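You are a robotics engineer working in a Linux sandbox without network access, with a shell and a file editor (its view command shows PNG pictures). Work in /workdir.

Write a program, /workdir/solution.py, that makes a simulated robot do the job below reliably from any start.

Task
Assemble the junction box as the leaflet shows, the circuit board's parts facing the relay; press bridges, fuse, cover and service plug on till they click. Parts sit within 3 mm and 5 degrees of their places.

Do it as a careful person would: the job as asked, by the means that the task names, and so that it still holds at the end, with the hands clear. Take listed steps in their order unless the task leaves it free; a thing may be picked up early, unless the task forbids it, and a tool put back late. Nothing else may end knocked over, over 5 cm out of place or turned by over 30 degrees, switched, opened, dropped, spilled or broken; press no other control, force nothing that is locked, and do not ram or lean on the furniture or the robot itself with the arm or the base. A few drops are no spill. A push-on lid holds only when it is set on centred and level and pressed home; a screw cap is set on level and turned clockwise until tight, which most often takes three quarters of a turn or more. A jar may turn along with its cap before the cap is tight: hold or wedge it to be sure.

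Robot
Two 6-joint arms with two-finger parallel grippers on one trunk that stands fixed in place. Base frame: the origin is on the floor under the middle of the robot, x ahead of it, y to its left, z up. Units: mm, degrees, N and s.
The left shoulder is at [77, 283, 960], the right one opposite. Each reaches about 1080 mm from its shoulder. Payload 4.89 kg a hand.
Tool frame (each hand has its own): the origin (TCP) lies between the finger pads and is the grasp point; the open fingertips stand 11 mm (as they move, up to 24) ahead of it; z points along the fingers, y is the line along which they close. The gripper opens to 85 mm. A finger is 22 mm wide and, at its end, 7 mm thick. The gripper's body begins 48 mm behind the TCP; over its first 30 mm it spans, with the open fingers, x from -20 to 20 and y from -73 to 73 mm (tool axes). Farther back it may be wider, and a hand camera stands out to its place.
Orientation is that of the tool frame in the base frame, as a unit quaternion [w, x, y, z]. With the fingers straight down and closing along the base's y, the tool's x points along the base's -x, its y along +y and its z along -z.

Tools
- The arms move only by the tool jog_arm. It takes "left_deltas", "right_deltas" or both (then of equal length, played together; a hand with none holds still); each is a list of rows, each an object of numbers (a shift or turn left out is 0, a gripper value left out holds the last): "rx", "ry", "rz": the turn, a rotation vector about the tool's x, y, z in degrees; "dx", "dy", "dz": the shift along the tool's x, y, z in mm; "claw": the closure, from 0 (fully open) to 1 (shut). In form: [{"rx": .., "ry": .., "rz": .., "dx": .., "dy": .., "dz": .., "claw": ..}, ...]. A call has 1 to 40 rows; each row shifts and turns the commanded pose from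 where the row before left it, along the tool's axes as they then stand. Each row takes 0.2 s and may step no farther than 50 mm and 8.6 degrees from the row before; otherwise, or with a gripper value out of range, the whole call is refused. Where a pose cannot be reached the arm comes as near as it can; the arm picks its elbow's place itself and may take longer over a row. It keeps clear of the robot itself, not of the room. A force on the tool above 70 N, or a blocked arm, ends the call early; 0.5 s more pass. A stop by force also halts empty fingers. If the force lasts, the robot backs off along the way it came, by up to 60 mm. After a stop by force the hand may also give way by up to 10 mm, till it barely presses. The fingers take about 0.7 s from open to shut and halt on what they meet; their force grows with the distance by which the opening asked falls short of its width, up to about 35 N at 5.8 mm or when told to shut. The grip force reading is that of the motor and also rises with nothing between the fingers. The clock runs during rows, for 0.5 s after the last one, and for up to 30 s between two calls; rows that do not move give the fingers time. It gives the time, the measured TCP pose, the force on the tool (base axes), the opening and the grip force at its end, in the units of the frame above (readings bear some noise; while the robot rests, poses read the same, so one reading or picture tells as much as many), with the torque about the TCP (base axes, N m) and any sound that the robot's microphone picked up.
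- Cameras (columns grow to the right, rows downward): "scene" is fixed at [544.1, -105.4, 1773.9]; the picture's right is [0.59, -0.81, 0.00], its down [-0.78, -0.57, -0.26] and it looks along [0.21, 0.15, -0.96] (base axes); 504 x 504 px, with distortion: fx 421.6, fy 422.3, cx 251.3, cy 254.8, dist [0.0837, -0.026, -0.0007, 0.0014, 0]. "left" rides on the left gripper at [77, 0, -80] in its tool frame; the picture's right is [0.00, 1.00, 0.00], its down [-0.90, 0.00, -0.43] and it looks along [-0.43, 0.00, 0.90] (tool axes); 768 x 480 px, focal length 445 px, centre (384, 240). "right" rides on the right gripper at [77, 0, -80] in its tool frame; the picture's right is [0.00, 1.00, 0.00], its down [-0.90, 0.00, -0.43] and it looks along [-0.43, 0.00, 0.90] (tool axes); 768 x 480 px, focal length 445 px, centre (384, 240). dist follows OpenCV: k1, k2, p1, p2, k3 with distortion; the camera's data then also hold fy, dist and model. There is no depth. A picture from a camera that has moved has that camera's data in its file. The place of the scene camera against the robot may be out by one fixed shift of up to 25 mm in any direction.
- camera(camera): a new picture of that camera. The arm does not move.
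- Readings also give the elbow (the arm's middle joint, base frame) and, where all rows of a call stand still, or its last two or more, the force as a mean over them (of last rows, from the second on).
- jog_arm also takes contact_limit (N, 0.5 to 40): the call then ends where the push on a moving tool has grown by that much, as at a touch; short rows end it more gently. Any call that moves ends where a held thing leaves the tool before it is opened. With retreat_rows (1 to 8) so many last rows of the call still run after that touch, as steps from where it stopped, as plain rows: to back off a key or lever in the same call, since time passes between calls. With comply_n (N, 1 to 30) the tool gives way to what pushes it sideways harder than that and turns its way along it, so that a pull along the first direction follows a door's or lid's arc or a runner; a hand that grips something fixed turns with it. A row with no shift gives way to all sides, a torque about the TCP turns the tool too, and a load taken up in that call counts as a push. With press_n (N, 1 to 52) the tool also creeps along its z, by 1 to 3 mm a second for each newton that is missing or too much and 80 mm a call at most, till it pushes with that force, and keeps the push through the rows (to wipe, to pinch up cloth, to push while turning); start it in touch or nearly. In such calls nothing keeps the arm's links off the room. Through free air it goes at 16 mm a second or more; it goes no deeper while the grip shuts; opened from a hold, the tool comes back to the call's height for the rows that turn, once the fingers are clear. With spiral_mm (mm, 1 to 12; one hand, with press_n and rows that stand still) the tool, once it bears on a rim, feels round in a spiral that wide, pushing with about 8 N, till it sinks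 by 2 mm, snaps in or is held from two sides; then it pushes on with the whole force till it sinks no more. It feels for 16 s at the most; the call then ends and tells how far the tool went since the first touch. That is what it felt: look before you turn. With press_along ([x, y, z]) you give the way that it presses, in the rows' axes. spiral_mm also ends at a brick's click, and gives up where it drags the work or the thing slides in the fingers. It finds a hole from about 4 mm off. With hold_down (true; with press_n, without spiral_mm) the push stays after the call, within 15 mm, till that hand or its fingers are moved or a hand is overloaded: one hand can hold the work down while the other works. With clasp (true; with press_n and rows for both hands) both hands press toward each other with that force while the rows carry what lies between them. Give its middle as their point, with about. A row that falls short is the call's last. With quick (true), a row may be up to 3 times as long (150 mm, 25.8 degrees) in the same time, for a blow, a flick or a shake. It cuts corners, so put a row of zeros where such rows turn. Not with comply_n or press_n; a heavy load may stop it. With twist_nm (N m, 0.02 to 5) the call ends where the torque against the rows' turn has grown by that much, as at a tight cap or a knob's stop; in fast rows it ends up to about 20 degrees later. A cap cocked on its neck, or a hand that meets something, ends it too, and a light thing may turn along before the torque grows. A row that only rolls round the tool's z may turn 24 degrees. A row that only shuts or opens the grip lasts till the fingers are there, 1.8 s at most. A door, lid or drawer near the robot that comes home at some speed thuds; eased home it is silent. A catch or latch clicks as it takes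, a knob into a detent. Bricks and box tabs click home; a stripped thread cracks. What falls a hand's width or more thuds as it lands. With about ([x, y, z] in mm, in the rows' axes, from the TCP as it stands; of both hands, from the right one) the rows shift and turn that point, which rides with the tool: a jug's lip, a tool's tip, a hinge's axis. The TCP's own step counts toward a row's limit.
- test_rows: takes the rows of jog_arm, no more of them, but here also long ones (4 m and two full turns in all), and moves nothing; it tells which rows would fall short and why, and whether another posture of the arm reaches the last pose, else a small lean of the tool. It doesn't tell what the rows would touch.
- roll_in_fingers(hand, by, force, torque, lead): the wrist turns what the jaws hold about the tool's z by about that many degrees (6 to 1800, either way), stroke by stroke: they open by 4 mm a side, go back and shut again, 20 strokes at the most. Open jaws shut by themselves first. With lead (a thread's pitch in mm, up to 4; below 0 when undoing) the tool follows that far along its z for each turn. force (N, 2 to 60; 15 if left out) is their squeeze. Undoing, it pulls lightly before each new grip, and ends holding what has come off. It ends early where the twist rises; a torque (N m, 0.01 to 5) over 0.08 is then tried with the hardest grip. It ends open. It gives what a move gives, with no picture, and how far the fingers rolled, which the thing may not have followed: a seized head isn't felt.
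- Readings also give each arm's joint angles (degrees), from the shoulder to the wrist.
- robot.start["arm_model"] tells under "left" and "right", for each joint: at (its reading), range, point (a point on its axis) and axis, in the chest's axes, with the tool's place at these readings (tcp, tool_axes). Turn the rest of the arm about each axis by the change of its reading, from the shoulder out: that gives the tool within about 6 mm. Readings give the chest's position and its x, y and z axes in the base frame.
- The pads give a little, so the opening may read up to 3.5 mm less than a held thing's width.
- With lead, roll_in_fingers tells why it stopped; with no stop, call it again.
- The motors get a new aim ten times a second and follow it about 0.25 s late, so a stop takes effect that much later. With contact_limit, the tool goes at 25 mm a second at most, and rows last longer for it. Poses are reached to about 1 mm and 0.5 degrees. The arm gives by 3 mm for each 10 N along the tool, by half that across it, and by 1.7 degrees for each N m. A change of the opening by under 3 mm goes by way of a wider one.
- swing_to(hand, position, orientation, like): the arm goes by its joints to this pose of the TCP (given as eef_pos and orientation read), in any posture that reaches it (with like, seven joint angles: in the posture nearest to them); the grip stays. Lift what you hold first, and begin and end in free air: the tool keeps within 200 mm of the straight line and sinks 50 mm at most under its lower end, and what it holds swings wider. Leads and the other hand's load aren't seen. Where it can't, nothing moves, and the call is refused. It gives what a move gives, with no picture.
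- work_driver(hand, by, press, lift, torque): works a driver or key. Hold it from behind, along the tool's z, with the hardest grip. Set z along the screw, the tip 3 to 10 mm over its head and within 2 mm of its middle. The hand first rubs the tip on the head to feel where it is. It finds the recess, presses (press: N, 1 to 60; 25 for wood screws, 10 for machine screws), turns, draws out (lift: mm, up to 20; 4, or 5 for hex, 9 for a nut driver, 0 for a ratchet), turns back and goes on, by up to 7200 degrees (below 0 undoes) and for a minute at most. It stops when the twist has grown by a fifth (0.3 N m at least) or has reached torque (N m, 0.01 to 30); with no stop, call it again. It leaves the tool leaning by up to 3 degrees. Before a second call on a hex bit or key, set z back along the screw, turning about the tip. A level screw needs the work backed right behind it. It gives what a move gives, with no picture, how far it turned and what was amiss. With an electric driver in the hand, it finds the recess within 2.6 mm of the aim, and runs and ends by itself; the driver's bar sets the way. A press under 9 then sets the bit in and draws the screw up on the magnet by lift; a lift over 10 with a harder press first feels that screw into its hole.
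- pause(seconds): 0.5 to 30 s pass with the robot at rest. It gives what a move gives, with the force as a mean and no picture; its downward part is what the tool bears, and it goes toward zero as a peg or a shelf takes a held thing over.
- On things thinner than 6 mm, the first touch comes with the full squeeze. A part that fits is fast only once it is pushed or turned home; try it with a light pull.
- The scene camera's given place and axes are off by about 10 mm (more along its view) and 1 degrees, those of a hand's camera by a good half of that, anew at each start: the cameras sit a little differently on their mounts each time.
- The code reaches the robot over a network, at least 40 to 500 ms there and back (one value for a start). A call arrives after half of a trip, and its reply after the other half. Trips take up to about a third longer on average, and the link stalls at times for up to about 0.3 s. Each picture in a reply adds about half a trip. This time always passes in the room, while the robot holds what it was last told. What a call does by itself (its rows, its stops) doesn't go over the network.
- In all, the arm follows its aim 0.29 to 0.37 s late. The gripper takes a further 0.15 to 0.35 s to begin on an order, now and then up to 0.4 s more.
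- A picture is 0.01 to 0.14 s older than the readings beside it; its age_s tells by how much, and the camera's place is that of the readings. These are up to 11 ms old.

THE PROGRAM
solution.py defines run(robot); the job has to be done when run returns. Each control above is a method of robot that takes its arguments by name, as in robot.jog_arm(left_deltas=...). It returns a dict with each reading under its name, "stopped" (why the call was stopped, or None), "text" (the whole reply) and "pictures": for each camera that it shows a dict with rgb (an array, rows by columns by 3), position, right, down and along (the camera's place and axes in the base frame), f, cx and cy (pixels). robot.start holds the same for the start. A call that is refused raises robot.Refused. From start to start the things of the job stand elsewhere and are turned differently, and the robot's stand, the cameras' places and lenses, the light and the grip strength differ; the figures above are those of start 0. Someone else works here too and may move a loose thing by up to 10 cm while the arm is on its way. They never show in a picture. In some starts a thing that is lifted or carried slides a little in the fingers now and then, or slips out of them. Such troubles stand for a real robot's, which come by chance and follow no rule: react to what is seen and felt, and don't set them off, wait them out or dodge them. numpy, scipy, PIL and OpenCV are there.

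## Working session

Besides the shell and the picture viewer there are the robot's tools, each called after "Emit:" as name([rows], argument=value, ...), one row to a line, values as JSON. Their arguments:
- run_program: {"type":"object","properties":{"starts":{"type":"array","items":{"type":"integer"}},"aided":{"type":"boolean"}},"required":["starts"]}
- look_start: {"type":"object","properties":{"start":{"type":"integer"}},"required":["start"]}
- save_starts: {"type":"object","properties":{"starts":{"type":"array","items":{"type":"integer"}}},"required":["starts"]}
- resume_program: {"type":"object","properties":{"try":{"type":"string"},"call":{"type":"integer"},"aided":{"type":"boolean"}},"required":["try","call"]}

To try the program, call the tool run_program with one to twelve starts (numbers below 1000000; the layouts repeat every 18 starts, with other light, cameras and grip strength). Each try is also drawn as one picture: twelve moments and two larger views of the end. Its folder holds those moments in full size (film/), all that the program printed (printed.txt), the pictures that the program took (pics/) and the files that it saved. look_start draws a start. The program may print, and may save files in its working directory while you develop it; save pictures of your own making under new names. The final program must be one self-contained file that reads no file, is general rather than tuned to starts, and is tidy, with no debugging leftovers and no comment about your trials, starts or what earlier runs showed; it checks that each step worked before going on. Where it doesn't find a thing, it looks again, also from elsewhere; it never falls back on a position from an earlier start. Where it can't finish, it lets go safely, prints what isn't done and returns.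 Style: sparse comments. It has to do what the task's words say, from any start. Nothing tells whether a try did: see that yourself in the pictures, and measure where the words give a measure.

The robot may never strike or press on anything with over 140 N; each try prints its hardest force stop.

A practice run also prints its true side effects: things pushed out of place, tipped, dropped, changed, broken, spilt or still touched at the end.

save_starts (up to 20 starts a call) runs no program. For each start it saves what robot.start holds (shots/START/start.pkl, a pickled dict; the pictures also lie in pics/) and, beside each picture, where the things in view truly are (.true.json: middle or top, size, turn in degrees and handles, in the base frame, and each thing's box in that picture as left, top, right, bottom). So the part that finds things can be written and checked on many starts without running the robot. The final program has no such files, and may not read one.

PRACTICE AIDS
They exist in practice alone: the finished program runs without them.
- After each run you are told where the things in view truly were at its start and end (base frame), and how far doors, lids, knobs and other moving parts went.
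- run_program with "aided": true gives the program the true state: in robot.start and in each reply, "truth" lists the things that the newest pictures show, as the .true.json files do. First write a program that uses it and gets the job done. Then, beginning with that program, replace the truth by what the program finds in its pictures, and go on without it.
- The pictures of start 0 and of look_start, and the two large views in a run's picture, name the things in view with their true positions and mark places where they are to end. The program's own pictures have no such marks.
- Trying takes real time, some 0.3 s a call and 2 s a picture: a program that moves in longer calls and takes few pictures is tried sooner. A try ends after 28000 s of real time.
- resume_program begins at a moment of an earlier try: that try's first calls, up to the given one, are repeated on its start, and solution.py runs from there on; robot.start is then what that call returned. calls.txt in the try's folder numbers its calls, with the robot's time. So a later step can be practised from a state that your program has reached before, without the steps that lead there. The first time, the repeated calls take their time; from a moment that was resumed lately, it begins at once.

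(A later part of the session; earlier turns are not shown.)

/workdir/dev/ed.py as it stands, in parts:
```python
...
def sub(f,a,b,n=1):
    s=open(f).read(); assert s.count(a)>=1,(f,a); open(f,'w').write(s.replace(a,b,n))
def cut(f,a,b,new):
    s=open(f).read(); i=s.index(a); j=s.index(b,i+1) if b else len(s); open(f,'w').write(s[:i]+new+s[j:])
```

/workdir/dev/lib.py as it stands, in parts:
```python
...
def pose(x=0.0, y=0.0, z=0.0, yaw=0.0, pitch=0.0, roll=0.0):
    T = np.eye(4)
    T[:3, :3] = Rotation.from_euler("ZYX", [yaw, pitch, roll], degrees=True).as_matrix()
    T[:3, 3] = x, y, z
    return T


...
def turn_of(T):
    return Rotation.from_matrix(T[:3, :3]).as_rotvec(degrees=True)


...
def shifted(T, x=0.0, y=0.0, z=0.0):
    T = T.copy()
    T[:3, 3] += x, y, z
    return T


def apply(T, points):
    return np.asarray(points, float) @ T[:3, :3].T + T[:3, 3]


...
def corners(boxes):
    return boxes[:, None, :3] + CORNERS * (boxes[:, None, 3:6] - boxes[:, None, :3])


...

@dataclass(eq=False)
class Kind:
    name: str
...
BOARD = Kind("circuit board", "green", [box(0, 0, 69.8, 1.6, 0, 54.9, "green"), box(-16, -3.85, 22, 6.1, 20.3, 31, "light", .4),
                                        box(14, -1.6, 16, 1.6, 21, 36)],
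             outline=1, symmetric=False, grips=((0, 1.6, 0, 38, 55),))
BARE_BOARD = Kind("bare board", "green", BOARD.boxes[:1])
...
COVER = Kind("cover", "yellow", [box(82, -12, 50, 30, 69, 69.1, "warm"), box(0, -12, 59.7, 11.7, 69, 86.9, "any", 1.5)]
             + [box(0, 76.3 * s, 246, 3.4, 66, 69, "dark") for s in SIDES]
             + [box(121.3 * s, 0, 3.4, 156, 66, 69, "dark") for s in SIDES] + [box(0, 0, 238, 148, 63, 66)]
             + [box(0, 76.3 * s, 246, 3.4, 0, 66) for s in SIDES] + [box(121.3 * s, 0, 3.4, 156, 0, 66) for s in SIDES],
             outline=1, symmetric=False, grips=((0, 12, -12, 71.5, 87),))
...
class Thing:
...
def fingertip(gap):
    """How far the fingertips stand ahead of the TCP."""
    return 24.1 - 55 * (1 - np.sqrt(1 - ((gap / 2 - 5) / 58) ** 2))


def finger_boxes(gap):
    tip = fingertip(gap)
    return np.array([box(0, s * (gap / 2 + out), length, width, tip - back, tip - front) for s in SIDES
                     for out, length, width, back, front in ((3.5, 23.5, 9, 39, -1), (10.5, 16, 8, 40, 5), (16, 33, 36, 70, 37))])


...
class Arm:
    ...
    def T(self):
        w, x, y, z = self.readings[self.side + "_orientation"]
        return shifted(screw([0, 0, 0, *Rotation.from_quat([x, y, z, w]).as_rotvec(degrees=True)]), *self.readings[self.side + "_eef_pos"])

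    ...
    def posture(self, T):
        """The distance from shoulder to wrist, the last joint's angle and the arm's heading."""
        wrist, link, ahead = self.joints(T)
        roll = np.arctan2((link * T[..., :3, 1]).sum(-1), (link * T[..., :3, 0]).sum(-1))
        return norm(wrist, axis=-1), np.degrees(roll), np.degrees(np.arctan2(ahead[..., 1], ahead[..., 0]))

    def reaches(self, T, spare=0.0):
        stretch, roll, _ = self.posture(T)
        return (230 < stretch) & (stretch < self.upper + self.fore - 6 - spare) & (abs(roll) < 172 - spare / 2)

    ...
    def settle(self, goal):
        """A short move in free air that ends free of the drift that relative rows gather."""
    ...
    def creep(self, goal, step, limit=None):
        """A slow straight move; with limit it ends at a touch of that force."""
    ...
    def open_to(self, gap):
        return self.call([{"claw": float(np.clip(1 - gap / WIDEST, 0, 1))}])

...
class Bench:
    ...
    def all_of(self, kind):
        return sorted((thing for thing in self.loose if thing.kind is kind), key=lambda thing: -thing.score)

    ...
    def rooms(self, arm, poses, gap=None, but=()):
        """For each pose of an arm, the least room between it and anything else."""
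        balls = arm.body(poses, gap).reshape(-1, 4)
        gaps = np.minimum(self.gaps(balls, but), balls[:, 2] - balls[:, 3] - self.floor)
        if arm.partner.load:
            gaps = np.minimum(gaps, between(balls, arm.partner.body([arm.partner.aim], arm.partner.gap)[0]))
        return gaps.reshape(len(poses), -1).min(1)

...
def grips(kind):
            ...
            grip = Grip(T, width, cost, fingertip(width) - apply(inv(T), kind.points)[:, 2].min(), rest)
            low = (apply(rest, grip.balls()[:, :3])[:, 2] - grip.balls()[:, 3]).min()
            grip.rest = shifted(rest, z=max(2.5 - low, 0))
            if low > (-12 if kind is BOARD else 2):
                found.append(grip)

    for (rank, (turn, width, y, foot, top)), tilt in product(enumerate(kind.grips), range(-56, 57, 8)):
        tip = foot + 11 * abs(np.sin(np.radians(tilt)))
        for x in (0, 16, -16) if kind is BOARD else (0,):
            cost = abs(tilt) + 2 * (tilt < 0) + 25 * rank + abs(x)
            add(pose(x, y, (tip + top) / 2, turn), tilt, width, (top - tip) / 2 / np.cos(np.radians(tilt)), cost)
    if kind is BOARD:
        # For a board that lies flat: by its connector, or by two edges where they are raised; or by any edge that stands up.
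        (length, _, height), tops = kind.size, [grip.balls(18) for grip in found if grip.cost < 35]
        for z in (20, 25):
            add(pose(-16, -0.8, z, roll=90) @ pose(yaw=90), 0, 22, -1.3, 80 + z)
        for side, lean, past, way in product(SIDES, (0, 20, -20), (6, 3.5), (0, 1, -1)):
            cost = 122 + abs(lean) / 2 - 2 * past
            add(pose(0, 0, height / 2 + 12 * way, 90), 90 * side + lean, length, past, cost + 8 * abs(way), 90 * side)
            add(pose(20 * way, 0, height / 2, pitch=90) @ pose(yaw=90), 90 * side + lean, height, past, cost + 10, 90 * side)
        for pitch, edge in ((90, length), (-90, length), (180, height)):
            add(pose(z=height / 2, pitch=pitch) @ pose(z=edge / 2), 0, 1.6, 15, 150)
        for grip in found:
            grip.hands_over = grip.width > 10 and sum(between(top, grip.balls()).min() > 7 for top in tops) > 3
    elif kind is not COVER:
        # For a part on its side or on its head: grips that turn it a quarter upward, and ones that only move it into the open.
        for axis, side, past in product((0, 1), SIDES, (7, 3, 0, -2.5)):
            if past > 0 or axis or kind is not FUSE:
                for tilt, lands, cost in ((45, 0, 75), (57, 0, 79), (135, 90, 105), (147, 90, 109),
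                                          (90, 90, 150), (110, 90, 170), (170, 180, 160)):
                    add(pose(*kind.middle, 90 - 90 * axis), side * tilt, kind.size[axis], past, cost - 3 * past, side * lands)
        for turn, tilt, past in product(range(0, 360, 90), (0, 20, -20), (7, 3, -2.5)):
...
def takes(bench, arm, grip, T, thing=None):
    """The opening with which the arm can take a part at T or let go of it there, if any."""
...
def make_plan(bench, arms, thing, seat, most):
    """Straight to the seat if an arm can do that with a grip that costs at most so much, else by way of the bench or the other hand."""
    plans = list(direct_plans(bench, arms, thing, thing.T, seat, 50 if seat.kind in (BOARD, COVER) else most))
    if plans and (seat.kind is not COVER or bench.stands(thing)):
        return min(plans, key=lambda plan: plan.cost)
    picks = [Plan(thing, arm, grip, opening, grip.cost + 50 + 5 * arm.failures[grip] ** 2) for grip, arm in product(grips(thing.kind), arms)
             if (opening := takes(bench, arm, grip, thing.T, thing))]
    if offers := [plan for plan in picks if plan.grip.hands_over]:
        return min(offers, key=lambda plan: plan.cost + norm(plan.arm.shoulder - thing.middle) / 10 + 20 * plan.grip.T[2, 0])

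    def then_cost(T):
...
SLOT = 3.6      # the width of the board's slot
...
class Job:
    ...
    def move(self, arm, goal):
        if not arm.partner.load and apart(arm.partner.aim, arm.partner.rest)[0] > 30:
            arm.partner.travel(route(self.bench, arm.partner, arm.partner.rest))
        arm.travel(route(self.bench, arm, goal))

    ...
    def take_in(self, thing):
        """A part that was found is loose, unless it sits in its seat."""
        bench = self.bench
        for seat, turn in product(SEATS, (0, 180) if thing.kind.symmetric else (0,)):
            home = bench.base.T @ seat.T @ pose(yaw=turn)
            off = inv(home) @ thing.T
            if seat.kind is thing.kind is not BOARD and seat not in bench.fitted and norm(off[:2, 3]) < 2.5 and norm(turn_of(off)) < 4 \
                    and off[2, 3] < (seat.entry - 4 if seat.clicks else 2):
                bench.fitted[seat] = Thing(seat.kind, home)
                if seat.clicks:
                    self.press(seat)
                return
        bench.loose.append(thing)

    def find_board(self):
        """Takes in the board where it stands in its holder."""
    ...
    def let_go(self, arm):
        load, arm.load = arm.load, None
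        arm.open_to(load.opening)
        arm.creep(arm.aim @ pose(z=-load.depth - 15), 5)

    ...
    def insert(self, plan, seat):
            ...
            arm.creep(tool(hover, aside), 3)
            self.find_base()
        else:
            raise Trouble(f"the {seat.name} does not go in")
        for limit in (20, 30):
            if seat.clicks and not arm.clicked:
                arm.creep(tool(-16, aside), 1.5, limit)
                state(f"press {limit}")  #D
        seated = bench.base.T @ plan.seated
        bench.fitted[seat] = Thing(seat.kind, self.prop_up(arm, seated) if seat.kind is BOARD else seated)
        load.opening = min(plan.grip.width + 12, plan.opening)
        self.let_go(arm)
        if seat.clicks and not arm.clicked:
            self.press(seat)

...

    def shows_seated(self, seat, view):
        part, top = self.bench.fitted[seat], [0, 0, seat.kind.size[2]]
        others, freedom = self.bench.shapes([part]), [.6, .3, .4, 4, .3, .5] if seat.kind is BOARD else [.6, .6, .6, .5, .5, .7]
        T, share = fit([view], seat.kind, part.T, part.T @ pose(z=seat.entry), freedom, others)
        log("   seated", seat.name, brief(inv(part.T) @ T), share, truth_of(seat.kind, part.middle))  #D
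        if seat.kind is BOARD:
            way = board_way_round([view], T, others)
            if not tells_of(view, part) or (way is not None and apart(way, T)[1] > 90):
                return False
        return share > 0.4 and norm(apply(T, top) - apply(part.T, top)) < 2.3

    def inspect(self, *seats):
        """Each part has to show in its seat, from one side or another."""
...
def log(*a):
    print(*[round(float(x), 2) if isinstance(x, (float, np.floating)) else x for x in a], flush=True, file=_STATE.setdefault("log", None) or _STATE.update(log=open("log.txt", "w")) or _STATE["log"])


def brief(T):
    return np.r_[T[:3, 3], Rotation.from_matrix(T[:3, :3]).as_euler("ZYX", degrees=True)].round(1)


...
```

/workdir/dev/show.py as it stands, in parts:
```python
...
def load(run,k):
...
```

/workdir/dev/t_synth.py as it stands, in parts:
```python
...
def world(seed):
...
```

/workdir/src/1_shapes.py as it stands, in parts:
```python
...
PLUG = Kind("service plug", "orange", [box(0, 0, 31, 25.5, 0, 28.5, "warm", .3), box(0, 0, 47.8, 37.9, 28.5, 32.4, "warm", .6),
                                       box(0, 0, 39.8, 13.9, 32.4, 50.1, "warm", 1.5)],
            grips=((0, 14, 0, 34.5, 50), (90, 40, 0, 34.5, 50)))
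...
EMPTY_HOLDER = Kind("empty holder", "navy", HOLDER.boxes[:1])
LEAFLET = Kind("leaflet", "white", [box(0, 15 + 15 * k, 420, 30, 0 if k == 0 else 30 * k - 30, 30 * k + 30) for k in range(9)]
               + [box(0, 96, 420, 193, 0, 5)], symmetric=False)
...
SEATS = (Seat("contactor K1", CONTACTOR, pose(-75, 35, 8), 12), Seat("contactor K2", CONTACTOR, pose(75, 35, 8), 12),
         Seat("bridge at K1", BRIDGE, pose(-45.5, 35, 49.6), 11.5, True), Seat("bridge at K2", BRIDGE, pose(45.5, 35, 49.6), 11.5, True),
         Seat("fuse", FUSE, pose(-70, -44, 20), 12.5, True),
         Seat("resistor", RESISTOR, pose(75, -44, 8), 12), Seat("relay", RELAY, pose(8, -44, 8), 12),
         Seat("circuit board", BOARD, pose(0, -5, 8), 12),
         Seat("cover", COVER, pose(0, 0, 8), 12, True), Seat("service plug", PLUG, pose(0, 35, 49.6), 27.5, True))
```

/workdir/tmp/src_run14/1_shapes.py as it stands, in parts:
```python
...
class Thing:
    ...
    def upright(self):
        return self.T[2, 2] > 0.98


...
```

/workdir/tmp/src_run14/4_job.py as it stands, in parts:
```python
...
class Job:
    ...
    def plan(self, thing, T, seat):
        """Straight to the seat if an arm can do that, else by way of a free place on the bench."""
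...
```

```bash
cd /workdir && cat > tmp/e1.py <<'E'
from ed import *
sub(S,'grips=((0, 1.6, 0, 38, 55),))','grips=((0, 1.6, 0, 38, 55), (90, 70, 0, 30, 55)))')
sub(P,'''        for x in (0, 16, -16) if kind is BOARD else (0,):
            cost = abs(tilt) + 2 * (tilt < 0) + 25 * rank + abs(x)
''','''        for x in (0, 16, -16) if width < THIN else (0,):
            cost = abs(tilt) + 2 * (tilt < 0) + (50 if kind is BOARD else 25) * rank + abs(x)
''')
sub(P,'grip.hands_over = grip.width > 10 and','grip.hands_over = grip.width > THIN and')
sub(P,'''@dataclass(eq=False)
class Grip:''','''THIN = 5.0      # narrower grips hold the board by its faces


@dataclass(eq=False)
class Grip:''')
sub(P,'seat, 50 if seat.kind in (BOARD, COVER) else most))','seat, {BOARD: 84, COVER: 50}.get(seat.kind, most)))')
cut(J,'''        seated = bench.base.T @ plan.seated
        bench.fitted[seat] = Thing(seat.kind, self.prop_up''','''    def shows_seated''','''        bench.fitted[seat] = Thing(seat.kind, bench.base.T @ plan.seated)
        if seat.kind is BOARD:
            arm.creep(shifted(arm.aim, z=-12), 0.7, 3)
        if plan.grip.width < THIN:
            self.rock(arm, seat)
        load.opening = min(plan.grip.width + 12, plan.opening)
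        self.let_go(arm)
        if seat.kind is BOARD and plan.grip.width > THIN:
            self.prop_up(seat)
        elif seat.clicks and not arm.clicked:
            self.press(seat)

    def rock(self, arm, seat):
        """The board tips toward its parts as far as its wide slot lets it, unless its foot stands against that wall.

        Loose fingers rock its top away, which levers the foot there, and bring it back upright."""
        seated = self.bench.base.T @ seat.T
        arm.open_to(7)
        tool = inv(seated) @ arm.T
        tip = apply(tool, corners(finger_boxes(arm.gap)))[..., 2].min() + 1
        arm.settle(seated @ shifted(tool, y=2 - tool[1, 3]))
        for y, limit in ((tip * np.tan(np.radians(14)) - SLOT / 2 + arm.gap / 2, 3), (0.9 - arm.gap / 2, None)):
            arm.creep(seated @ shifted(tool, y=y - tool[1, 3]), 1, limit)
            log("   rocked", round(y, 1), (inv(seated) @ arm.T)[:3, 3].round(1), arm.gap, round(tip, 1), arm.force, bool(arm.readings["stopped"]))  #D
        self.bench.fitted[seat].T = seated @ pose(y=-1, roll=1)

    def way_to(self, seat):
        """A hand that gets at a fitted part, and its pose there, if there is one."""
        part = self.bench.fitted[seat]
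        return islice(((arm, part.T @ grip.T) for grip, arm in product(grips(seat.kind), self.arms)
                       if grip.cost < 45 and takes(self.bench, arm, grip, part.T, part)), 1)

    def prop_up(self, seat):
        """Sets the board upright where it leans in its slot."""
        for arm, tool in self.way_to(seat):
            self.move(arm, shifted(tool, z=50))
            arm.open_to(28)
            arm.settle(shifted(tool, z=28))
            if not arm.creep(tool, 3, 4)["stopped"]:
                self.rock(arm, seat)
                arm.open_to(14)
            arm.creep(shifted(arm.aim, z=35), 5)

    def press(self, seat):
        """Presses a part home with the shut fingertips."""
        for arm, tool in self.way_to(seat):
            _, _, y, _, top = seat.kind.grips[0]
            tool[:3, 3] = apply(self.bench.fitted[seat].T, [0, y, top]) - fingertip(0) * tool[:3, 2]
            self.move(arm, shifted(tool, z=seat.entry + 25))
            arm.open_to(0)
            arm.settle(shifted(tool, z=seat.entry + 10))
            arm.clicked = False
            arm.creep(shifted(tool, z=-20), 1.5, 40)
            log("   pressed", brief(inv(tool) @ arm.T), arm.readings["stopped"], arm.clicked)  #D
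            arm.creep(shifted(tool, z=seat.entry + 25), 5)

''')
cut(J,'''            if seat.kind is thing.kind is not BOARD and seat not in''','''        bench.loose.append(thing)

    def find_board''','''            shift, lean = (4, 13) if seat.kind is BOARD else (2.5, 4)
            if seat.kind is thing.kind and seat not in bench.fitted and norm(off[:2, 3]) < shift and norm(turn_of(off)) < lean \\
                    and off[2, 3] < (seat.entry - 4 if seat.clicks else 2):
                bench.fitted[seat] = Thing(seat.kind, home)
                if seat.kind is BOARD:
                    self.prop_up(seat)
                elif seat.clicks:
                    self.press(seat)
                self.inspect(seat)
                return
''')
E
PYTHONPATH=dev python3 tmp/e1.py; sed -n '/def take_in/,/def find_board/p' src/5_job.py; python3 dev/build.py lib; for s in 4 74 79 31; do python3 dev/t_synth.py $s $((s+1)); done; python3 - <<'E'
import sys; sys.path.insert(0,'/workdir/dev')
from lib import *
for g in grips(BOARD):
    if g.width>60 and g.cost<110: print(g.cost,brief(g.T),round(g.depth,1),g.hands_over)
E
cat dev/resume.py
```

```text
    def take_in(self, thing):
        """A part that was found is loose, unless it sits in its seat."""
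        bench = self.bench
        for seat, turn in product(SEATS, (0, 180) if thing.kind.symmetric else (0,)):
            home = bench.base.T @ seat.T @ pose(yaw=turn)
            off = inv(home) @ thing.T
            shift, lean = (4, 13) if seat.kind is BOARD else (2.5, 4)
            if seat.kind is thing.kind and seat not in bench.fitted and norm(off[:2, 3]) < shift and norm(turn_of(off)) < lean \
                    and off[2, 3] < (seat.entry - 4 if seat.clicks else 2):
                bench.fitted[seat] = Thing(seat.kind, home)
                if seat.kind is BOARD:
                    self.prop_up(seat)
                elif seat.clicks:
                    self.press(seat)
                self.inspect(seat)
                return
        bench.loose.append(thing)

    def find_board(self):
2204 lines
4 ok ['resistor:24', 'circuit board staged']
74 ok ['circuit board:58']
79 ok ['circuit board:66', 'service plug staged']
31 ok ['circuit board staged']
50 [ -0.   -0.   46.2 -90.    0.  180. ] 24.9 False
50 [  0.    0.   46.2  90.    0.  180. ] 24.9 False
58 [ -0.   -0.6  47.5 -90.    8.  180. ] 23.5 False
58 [  0.    0.6  47.5  90.    8.  180. ] 23.5 False
60 [  0.    0.6  47.5 -90.   -8.  180. ] 23.5 False
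60 [  -0.    -0.6   47.5   90.    -8.  -180. ] 23.5 False
66 [  -0.    -1.3   48.6  -90.    16.  -180. ] 22.1 False
66 [  0.    1.3  48.6  90.   16.  180. ] 22.1 False
68 [  0.    1.3  48.6 -90.  -16.  180. ] 22.1 False
68 [  -0.    -1.3   48.6   90.   -16.  -180. ] 22.1 False
74 [ -0.   -2.   49.2 -90.   24.  180. ] 20.8 False
74 [  0.    2.   49.2  90.   24.  180. ] 20.8 False
76 [   0.     2.    49.2  -90.   -24.  -180. ] 20.8 False
76 [ -0.   -2.   49.2  90.  -24.  180. ] 20.8 False
82 [ -0.   -2.6  49.5 -90.   32.  180. ] 19.8 False
82 [  0.    2.6  49.5  90.   32.  180. ] 19.8 False
84 [  0.    2.6  49.5 -90.  -32.  180. ] 19.8 False
84 [ -0.   -2.6  49.5  90.  -32.  180. ] 19.8 False
90 [  -0.    -2.9   49.5  -90.    40.  -180. ] 19.0 False
90 [  0.    2.9  49.5  90.   40.  180. ] 19.0 False
92 [   0.     2.9   49.5  -90.   -40.  -180. ] 19.0 False
92 [ -0.   -2.9  49.5  90.  -40.  180. ] 19.0 False
98 [ -0.   -2.7  49.  -90.   48.  180. ] 18.7 False
98 [  0.    2.7  49.   90.   48.  180. ] 18.7 False
100 [   0.     2.7   49.   -90.   -48.  -180. ] 18.7 False
100 [  -0.    -2.7   49.    90.   -48.  -180. ] 18.7 False
106 [ -0.   -1.6  48.2 -90.   56.  180. ] 19.2 False
106 [  0.    1.6  48.2  90.   56.  180. ] 19.2 False
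108 [   0.     1.6   48.2  -90.   -56.  -180. ] 19.2 False
108 [ -0.   -1.6  48.2  90.  -56.  180. ] 19.2 False
"""resume.py RUN.start [k [experiment.py]]: lists checkpoints, or builds solution.py to go on from checkpoint k"""
import sys,glob,pickle,subprocess
r,_,st=sys.argv[1].partition('.'); d=glob.glob(f"/workdir/runs/{int(r):03d}_start{st or '*'}")[0]
C=pickle.load(open(d+'/checks.pkl','rb')); calls=[(int(l.split()[0]),float(l.split()[1]),l.split()[3]) for l in open(d+'/calls.txt') if l[0].isdigit()]
def call(c):
    k=min((abs(t-c['clock']),n) for n,t,w in calls if w!='camera')[1]
    return k
if len(sys.argv)<3:
    for k,c in enumerate(C): print(k,c['name'],'clock',c['clock'],'call',call(c),'looks',c['looks'])
else:
    k=int(sys.argv[2]); body=open(sys.argv[3]).read() if len(sys.argv)>3 else 'def experiment(job):\n    job.assemble()\n    job.finish()\n'
    open('/workdir/tmp/_resume.py','w').write(body+f'\n\ndef run(robot):\n    experiment(restore(robot, {d+"/checks.pkl"!r}, {k}))\n')
    subprocess.run(['python3','/workdir/dev/build.py','/workdir/tmp/_resume.py']+['/workdir/dev/chaos.py']*('CH' in __import__('os').environ))
    print(d.split('/')[-1],C[k]['name'],'call',call(C[k]))
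```

```bash
cd /workdir && cat > tmp/syn3.py <<'E'
import sys; sys.path.insert(0,'/workdir/dev')
from t_synth import *
for seed in map(int,sys.argv[1:]):
    job=world(seed); b=job.bench; t=b.all_of(BOARD)[0]; print(seed,brief(t.T),brief(b.base.T))
    b.loose=[x for x in b.loose if x.kind in (BOARD,EMPTY_HOLDER,COVER,LEAFLET,PLUG)]
    for s in SEATS[:7]: b.fitted[s]=Thing(s.kind,b.base.T@s.T)
    H=b.base.T@SEATS[7].T
    for g,a in product(grips(BOARD),job.arms):
        if g.cost<100 and a.reaches(t.T@g.T): print(a.side,g.cost,brief(g.T),np.round(a.posture(t.T@g.T)),takes(b,a,g,t.T,t),'| seat',np.round(a.posture(H@g.T)),b.rooms(a,[H@g.T],g.width,[t]).round(1),takes(b,a,g,H,t))
E
python3 tmp/syn3.py 4 31 | cut -c1-150 | head -70
```

```text
4 [972.4 226.2 744.  -95.6   0.    0. ] [842.6  35.5 740.   38.6   0.    0. ]
left 58 [ -0.   -0.6  47.5 -90.    8.  180. ] [792.  -2.  -4.] 85.0 | seat [803. 148. -19.] [12.9] None
left 66 [  -0.    -1.3   48.6  -90.    16.  -180. ] [760.  -2.  -4.] 85.0 | seat [837. 150. -20.] [12.1] None
left 74 [ -0.   -2.   49.2 -90.   24.  180. ] [731.  -2.  -4.] 85.0 | seat [871. 152. -21.] [11.6] None
left 82 [ -0.   -2.6  49.5 -90.   32.  180. ] [707.  -2.  -3.] None | seat [904. 154. -22.] [11.1] None
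left 90 [  -0.    -2.9   49.5  -90.    40.  -180. ] [689.  -2.  -3.] None | seat [937. 157. -23.] [10.9] None
left 98 [ -0.   -2.7  49.  -90.   48.  180. ] [677.  -2.  -3.] None | seat [967. 160. -23.] [10.6] None
31 [ 930.8  137.   744.  -103.6    0.     0. ] [808.1 -37.6 740.   63.9   0.    0. ]
left 0 [ -0.   0.  62. 180.   0. 180.] [811. -94. -10.] None | seat [777.  87. -23.] [11.7] 19.6
left 0 [  0.  -0.  62.  -0.   0. 180.] [811.  86. -10.] None | seat [777. -93. -23.] [11.7] 19.6
left 8 [ -2.2   0.   63.3 180.    8.  180. ] [809. -96.  -7.] None | seat [781.  89. -25.] [12.1] 19.6
left 10 [ -2.2   0.   63.3  -0.   -8.  180. ] [809.  84.  -7.] None | seat [781. -91. -25.] [12.1] 19.6
left 16 [-16.   0.  62. 180.   0. 180.] [809. -95.  -9.] None | seat [779.  88. -24.] [11.7] 19.6
left 16 [-16.  -0.  62.  -0.   0. 180.] [809.  85.  -9.] None | seat [779. -92. -24.] [11.7] 19.6
left 16 [ -4.6   0.   64.1 180.   16.  180. ] [808. -99.  -5.] None | seat [786.  91. -27.] [12.4] 19.6
left 18 [ -4.6   0.   64.1  -0.  -16.  180. ] [808.  81.  -5.] None | seat [786. -89. -27.] [12.4] 19.6
left 24 [ 13.8   0.   63.3 180.    8.  180. ] [809. -95.  -8.] None | seat [779.  88. -24.] [12.1] 19.6
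left 24 [-18.2   0.   63.3 180.    8.  180. ] [808. -97.  -6.] None | seat [783.  90. -26.] [12.1] 19.6
left 24 [ -7.    0.   64.4 180.   24.  180. ] [ 808. -102.   -3.] None | seat [791.  94. -30.] [12.7] 19.6
left 26 [ -7.    0.   64.4  -0.  -24.  180. ] [808.  78.  -3.] None | seat [791. -86. -30.] [12.7] 19.6
left 26 [ 13.8   0.   63.3  -0.   -8.  180. ] [809.  85.  -8.] None | seat [779. -92. -24.] [12.1] 19.6
left 26 [-18.2   0.   63.3  -0.   -8.  180. ] [808.  83.  -6.] None | seat [783. -90. -26.] [12.1] 19.6
left 32 [ 11.4   0.   64.1 180.   16.  180. ] [808. -98.  -6.] None | seat [783.  90. -26.] [12.4] 19.6
left 32 [-20.6   0.   64.1 180.   16.  180. ] [ 808. -100.   -4.] None | seat [789.  92. -28.] [12.4] 19.6
left 32 [ -9.2   0.   64.1 180.   32.  180. ] [ 809. -105.   -1.] None | seat [798.  96. -32.] [12.8] None
left 34 [ -9.2   0.   64.1  -0.  -32.  180. ] [809.  75.  -1.] None | seat [798. -84. -32.] [12.8] None
left 34 [ 11.4   0.   64.1  -0.  -16.  180. ] [808.  82.  -6.] None | seat [783. -90. -26.] [12.4] 19.6
left 34 [-20.6   0.   64.1  -0.  -16.  180. ] [808.  80.  -4.] None | seat [789. -88. -28.] [12.4] 19.6
left 40 [  9.    0.   64.4 180.   24.  180. ] [ 807. -101.   -4.] None | seat [788.  93. -29.] [12.7] 19.6
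left 40 [-23.    0.   64.4 180.   24.  180. ] [ 809. -103.   -2.] None | seat [795.  95. -31.] [12.7] 19.6
left 42 [  9.    0.   64.4  -0.  -24.  180. ] [807.  79.  -4.] None | seat [788. -87. -29.] [12.7] 19.6
left 42 [-23.    0.   64.4  -0.  -24.  180. ] [809.  77.  -2.] None | seat [795. -85. -31.] [12.7] 19.6
left 48 [  6.8   0.   64.1 180.   32.  180. ] [ 808. -104.   -2.] None | seat [794.  95. -31.] [12.8] 19.6
left 48 [-25.2   0.   64.1 180.   32.  180. ] [ 811. -106.    0.] None | seat [802.  98. -33.] [12.8] None
right 48 [ 12.9  -0.   62.2  -0.   48.  180. ] [807.  50.  16.] 19.6 | seat [ 923. -152.   26.] [11.3] None
right 50 [ 12.9   0.   62.2 180.  -48.  180. ] [ 807. -130.   16.] 19.6 | seat [923.  28.  26.] [11.3] None
left 50 [  6.8   0.   64.1  -0.  -32.  180. ] [808.  76.  -2.] None | seat [794. -85. -31.] [12.8] 19.6
left 50 [-25.2   0.   64.1  -0.  -32.  180. ] [811.  74.   0.] None | seat [802. -82. -33.] [12.8] None
left 50 [ -0.   -0.   46.2 -90.    0.  180. ] [809.  -4. -10.] None | seat [775. 177. -23.] [14.] None
left 56 [  4.8   0.   63.4 180.   40.  180. ] [ 810. -107.   -0.] None | seat [800.  98. -32.] [12.8] None
right 56 [ 27.2  -0.   63.4  -0.   40.  180. ] [808.  53.  16.] 19.6 | seat [ 907. -149.   25.] [12.8] None
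right 56 [ 14.   -0.   60.5  -0.   56.  180. ] [803.  46.  14.] None | seat [ 951. -157.   27.] [6.6] None
right 58 [ 14.    0.   60.5 180.  -56.  180. ] [ 803. -134.   14.] 19.6 | seat [951.  23.  27.] [6.6] None
right 58 [ 27.2   0.   63.4 180.  -40.  180. ] [ 808. -127.   16.] 19.6 | seat [907.  31.  25.] [12.8] None
left 58 [  4.8   0.   63.4  -0.  -40.  180. ] [810.  73.  -0.] None | seat [800. -82. -32.] [12.8] None
left 58 [ -0.   -0.6  47.5 -90.    8.  180. ] [774.  -4.  -9.] 85.0 | seat [812. 177. -23.] [12.9] None
right 64 [ 28.9  -0.   62.2  -0.   48.  180. ] [797.  51.  15.] 19.6 | seat [ 937. -153.   26.] [11.3] None
right 66 [ 28.9   0.   62.2 180.  -48.  180. ] [ 797. -129.   15.] 19.6 | seat [937.  27.  26.] [11.3] None
left 66 [  -0.    -1.3   48.6  -90.    16.  -180. ] [742.  -4.  -9.] 85.0 | seat [850. 177. -23.] [12.1] None
right 72 [ 30.   -0.   60.5  -0.   56.  180. ] [792.  48.  13.] None | seat [ 965. -157.   27.] [6.6] None
right 74 [ 30.    0.   60.5 180.  -56.  180. ] [ 792. -132.   13.] 19.6 | seat [965.  23.  27.] [6.6] None
left 74 [ -0.   -2.   49.2 -90.   24.  180. ] [713.  -4.  -9.] 85.0 | seat [887. 177. -23.] [11.6] None
left 82 [ -0.   -2.6  49.5 -90.   32.  180. ] [689.  -4.  -9.] None | seat [924. 177. -23.] [11.1] None
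left 90 [  -0.    -2.9   49.5  -90.    40.  -180. ] [671.  -4.  -9.] None | seat [959. 178. -23.] [10.9] None
left 98 [ -0.   -2.7  49.  -90.   48.  180. ] [659.  -3.  -9.] None | seat [991. 178. -23.] [10.6] None
```

```bash
cd /workdir && ls && cmp solution.py tmp/final_v1.py && echo same; wc -l solution.py tmp/final_v1.py; diff -r tmp/src_v1 src | head -400
```

```text
dev
pics
runs
shots
solution.py
src
start0
tmp
same
  2057 solution.py
  2057 tmp/final_v1.py
  4114 total
diff -r tmp/src_v1/1_shapes.py src/1_shapes.py
163c163
<              outline=1, symmetric=False, grips=((0, 1.6, 0, 38, 55),))
---
>              outline=1, symmetric=False, grips=((0, 1.6, 0, 38, 55), (90, 70, 0, 30, 55)))
205a206,210
> 
>     @property
>     def hover(self):
>         """The height over the seat at which the part's hold is checked."""
>         return self.entry + (60 if self.kind is COVER else 20)
diff -r tmp/src_v1/4_plan.py src/4_plan.py
189a190,192
> THIN = 5.0      # narrower grips hold the board by its faces
> 
> 
222,223c225,226
<         for x in (0, 16, -16) if kind is BOARD else (0,):
<             cost = abs(tilt) + 2 * (tilt < 0) + 25 * rank + abs(x)
---
>         for x in (0, 16, -16) if width < THIN else (0,):
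>             cost = abs(tilt) + 2 * (tilt < 0) + (50 if kind is BOARD else 25) * rank + abs(x)
237c240
<             grip.hands_over = grip.width > 10 and sum(between(top, grip.balls()).min() > 7 for top in tops) > 3
---
>             grip.hands_over = grip.width > THIN and sum(between(top, grip.balls()).min() > 7 for top in tops) > 3
278,279c281,283
<                 if takes(bench, arm, grip, bench.base.T @ goal, thing):
<                     stretch, roll, _ = arm.posture(np.array([T, bench.base.T @ goal]) @ grip.T)
---
>                 home = bench.base.T @ goal
>                 if arm.reaches(shifted(home @ grip.T, z=seat.hover), 4) and takes(bench, arm, grip, home, thing):
>                     stretch, roll, _ = arm.posture(np.array([T, home]) @ grip.T)
295,297c299,301
< def make_plan(bench, arms, thing, seat):
<     """Straight to the seat if an arm can do that, else by way of the bench or of the other hand."""
<     plans = list(direct_plans(bench, arms, thing, thing.T, seat, 50 if seat.kind in (BOARD, COVER) else 18))
---
> def make_plan(bench, arms, thing, seat, most):
>     """Straight to the seat if an arm can do that with a grip that costs at most so much, else by way of the bench or the other hand."""
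>     plans = list(direct_plans(bench, arms, thing, thing.T, seat, {BOARD: 84, COVER: 50}.get(seat.kind, most)))
307c311
<             return min((then.cost for then in direct_plans(bench, arms, thing, T, seat, 10)), default=np.inf)
---
>             return min((then.cost for then in direct_plans(bench, arms, thing, T, seat, most - 8)), default=np.inf)
diff -r tmp/src_v1/5_job.py src/5_job.py
206c206,207
<             if seat.kind is thing.kind is not BOARD and seat not in bench.fitted and norm(off[:2, 3]) < 2.5 and norm(turn_of(off)) < 4 \
---
>             shift, lean = (4, 13) if seat.kind is BOARD else (2.5, 4)
>             if seat.kind is thing.kind and seat not in bench.fitted and norm(off[:2, 3]) < shift and norm(turn_of(off)) < lean \
209c210,212
<                 if seat.clicks:
---
>                 if seat.kind is BOARD:
>                     self.prop_up(seat)
>                 elif seat.clicks:
210a214
>                 self.inspect(seat)
235,240c239,244
<         plans = [plan for thing in things if (plan := make_plan(bench, self.arms, thing, seat))]
<         if not plans:
<             for thing in things:
<                 self.lose(thing)
<             raise Trouble(f"the {seat.kind.name} can't be gripped where it lies")
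<         return min(plans, key=lambda plan: plan.cost - 1000 * (not bench.stands(plan.thing)))
---
>         for most in (18, 42):
>             if plans := [plan for thing in things if (plan := make_plan(bench, self.arms, thing, seat, most))]:
>                 return min(plans, key=lambda plan: plan.cost - 1000 * (not bench.stands(plan.thing)))
>         for thing in things:
>             self.lose(thing)
>         raise Trouble(f"the {seat.kind.name} can't be gripped where it lies")
396,397c400
<         arm, load, bench = plan.arm, plan.arm.load, self.bench
<         hover = seat.entry + (60 if seat.kind is COVER else 20)
---
>         arm, load, bench, hover = plan.arm, plan.arm.load, self.bench, seat.hover
438,439c441,445
<         seated = bench.base.T @ plan.seated
<         bench.fitted[seat] = Thing(seat.kind, self.prop_up(arm, seated) if seat.kind is BOARD else seated)
---
>         bench.fitted[seat] = Thing(seat.kind, bench.base.T @ plan.seated)
>         if seat.kind is BOARD:
>             arm.creep(shifted(arm.aim, z=-12), 0.7, 3)
>         if plan.grip.width < THIN:
>             self.rock(arm, seat)
442c448,450
<         if seat.clicks and not arm.clicked:
---
>         if seat.kind is BOARD and plan.grip.width > THIN:
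>             self.prop_up(seat)
>         elif seat.clicks and not arm.clicked:
445c453
<     def prop_up(self, arm, seated):
---
>     def rock(self, arm, seat):
449c457
<         arm.creep(shifted(arm.aim, z=-12), 0.7, 3)
---
>         seated = self.bench.base.T @ seat.T
457c465,482
<         return seated @ pose(y=-1, roll=1)
---
>         self.bench.fitted[seat].T = seated @ pose(y=-1, roll=1)
> 
>     def way_to(self, seat):
>         """A hand that gets at a fitted part, and its pose there, if there is one."""
>         part = self.bench.fitted[seat]
>         return islice(((arm, part.T @ grip.T) for grip, arm in product(grips(seat.kind), self.arms)
>                        if grip.cost < 45 and takes(self.bench, arm, grip, part.T, part)), 1)
> 
>     def prop_up(self, seat):
>         """Sets the board upright where it leans in its slot."""
>         for arm, tool in self.way_to(seat):
>             self.move(arm, shifted(tool, z=50))
>             arm.open_to(28)
>             arm.settle(shifted(tool, z=28))
>             if not arm.creep(tool, 3, 4)["stopped"]:
>                 self.rock(arm, seat)
>                 arm.open_to(14)
>             arm.creep(shifted(arm.aim, z=35), 5)
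461,474c486,495
<         bench, part = self.bench, self.bench.fitted[seat]
<         for grip, arm in product(grips(seat.kind), self.arms):
<             if grip.cost < 45 and takes(bench, arm, grip, part.T, part):
<                 _, _, y, _, top = seat.kind.grips[0]
<                 tool = part.T @ grip.T
<                 tool[:3, 3] = apply(part.T, [0, y, top]) - fingertip(0) * tool[:3, 2]
<                 self.move(arm, shifted(tool, z=seat.entry + 25))
<                 arm.open_to(0)
<                 arm.settle(shifted(tool, z=seat.entry + 10))
<                 arm.clicked = False
<                 arm.creep(shifted(tool, z=-20), 1.5, 40)
<                 log("   pressed", brief(inv(tool) @ arm.T), arm.readings["stopped"], arm.clicked)  #D
<                 arm.creep(shifted(tool, z=seat.entry + 25), 5)
<                 return
---
>         for arm, tool in self.way_to(seat):
>             _, _, y, _, top = seat.kind.grips[0]
>             tool[:3, 3] = apply(self.bench.fitted[seat].T, [0, y, top]) - fingertip(0) * tool[:3, 2]
>             self.move(arm, shifted(tool, z=seat.entry + 25))
>             arm.open_to(0)
>             arm.settle(shifted(tool, z=seat.entry + 10))
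>             arm.clicked = False
>             arm.creep(shifted(tool, z=-20), 1.5, 40)
>             log("   pressed", brief(inv(tool) @ arm.T), arm.readings["stopped"], arm.clicked)  #D
>             arm.creep(shifted(tool, z=seat.entry + 25), 5)
```

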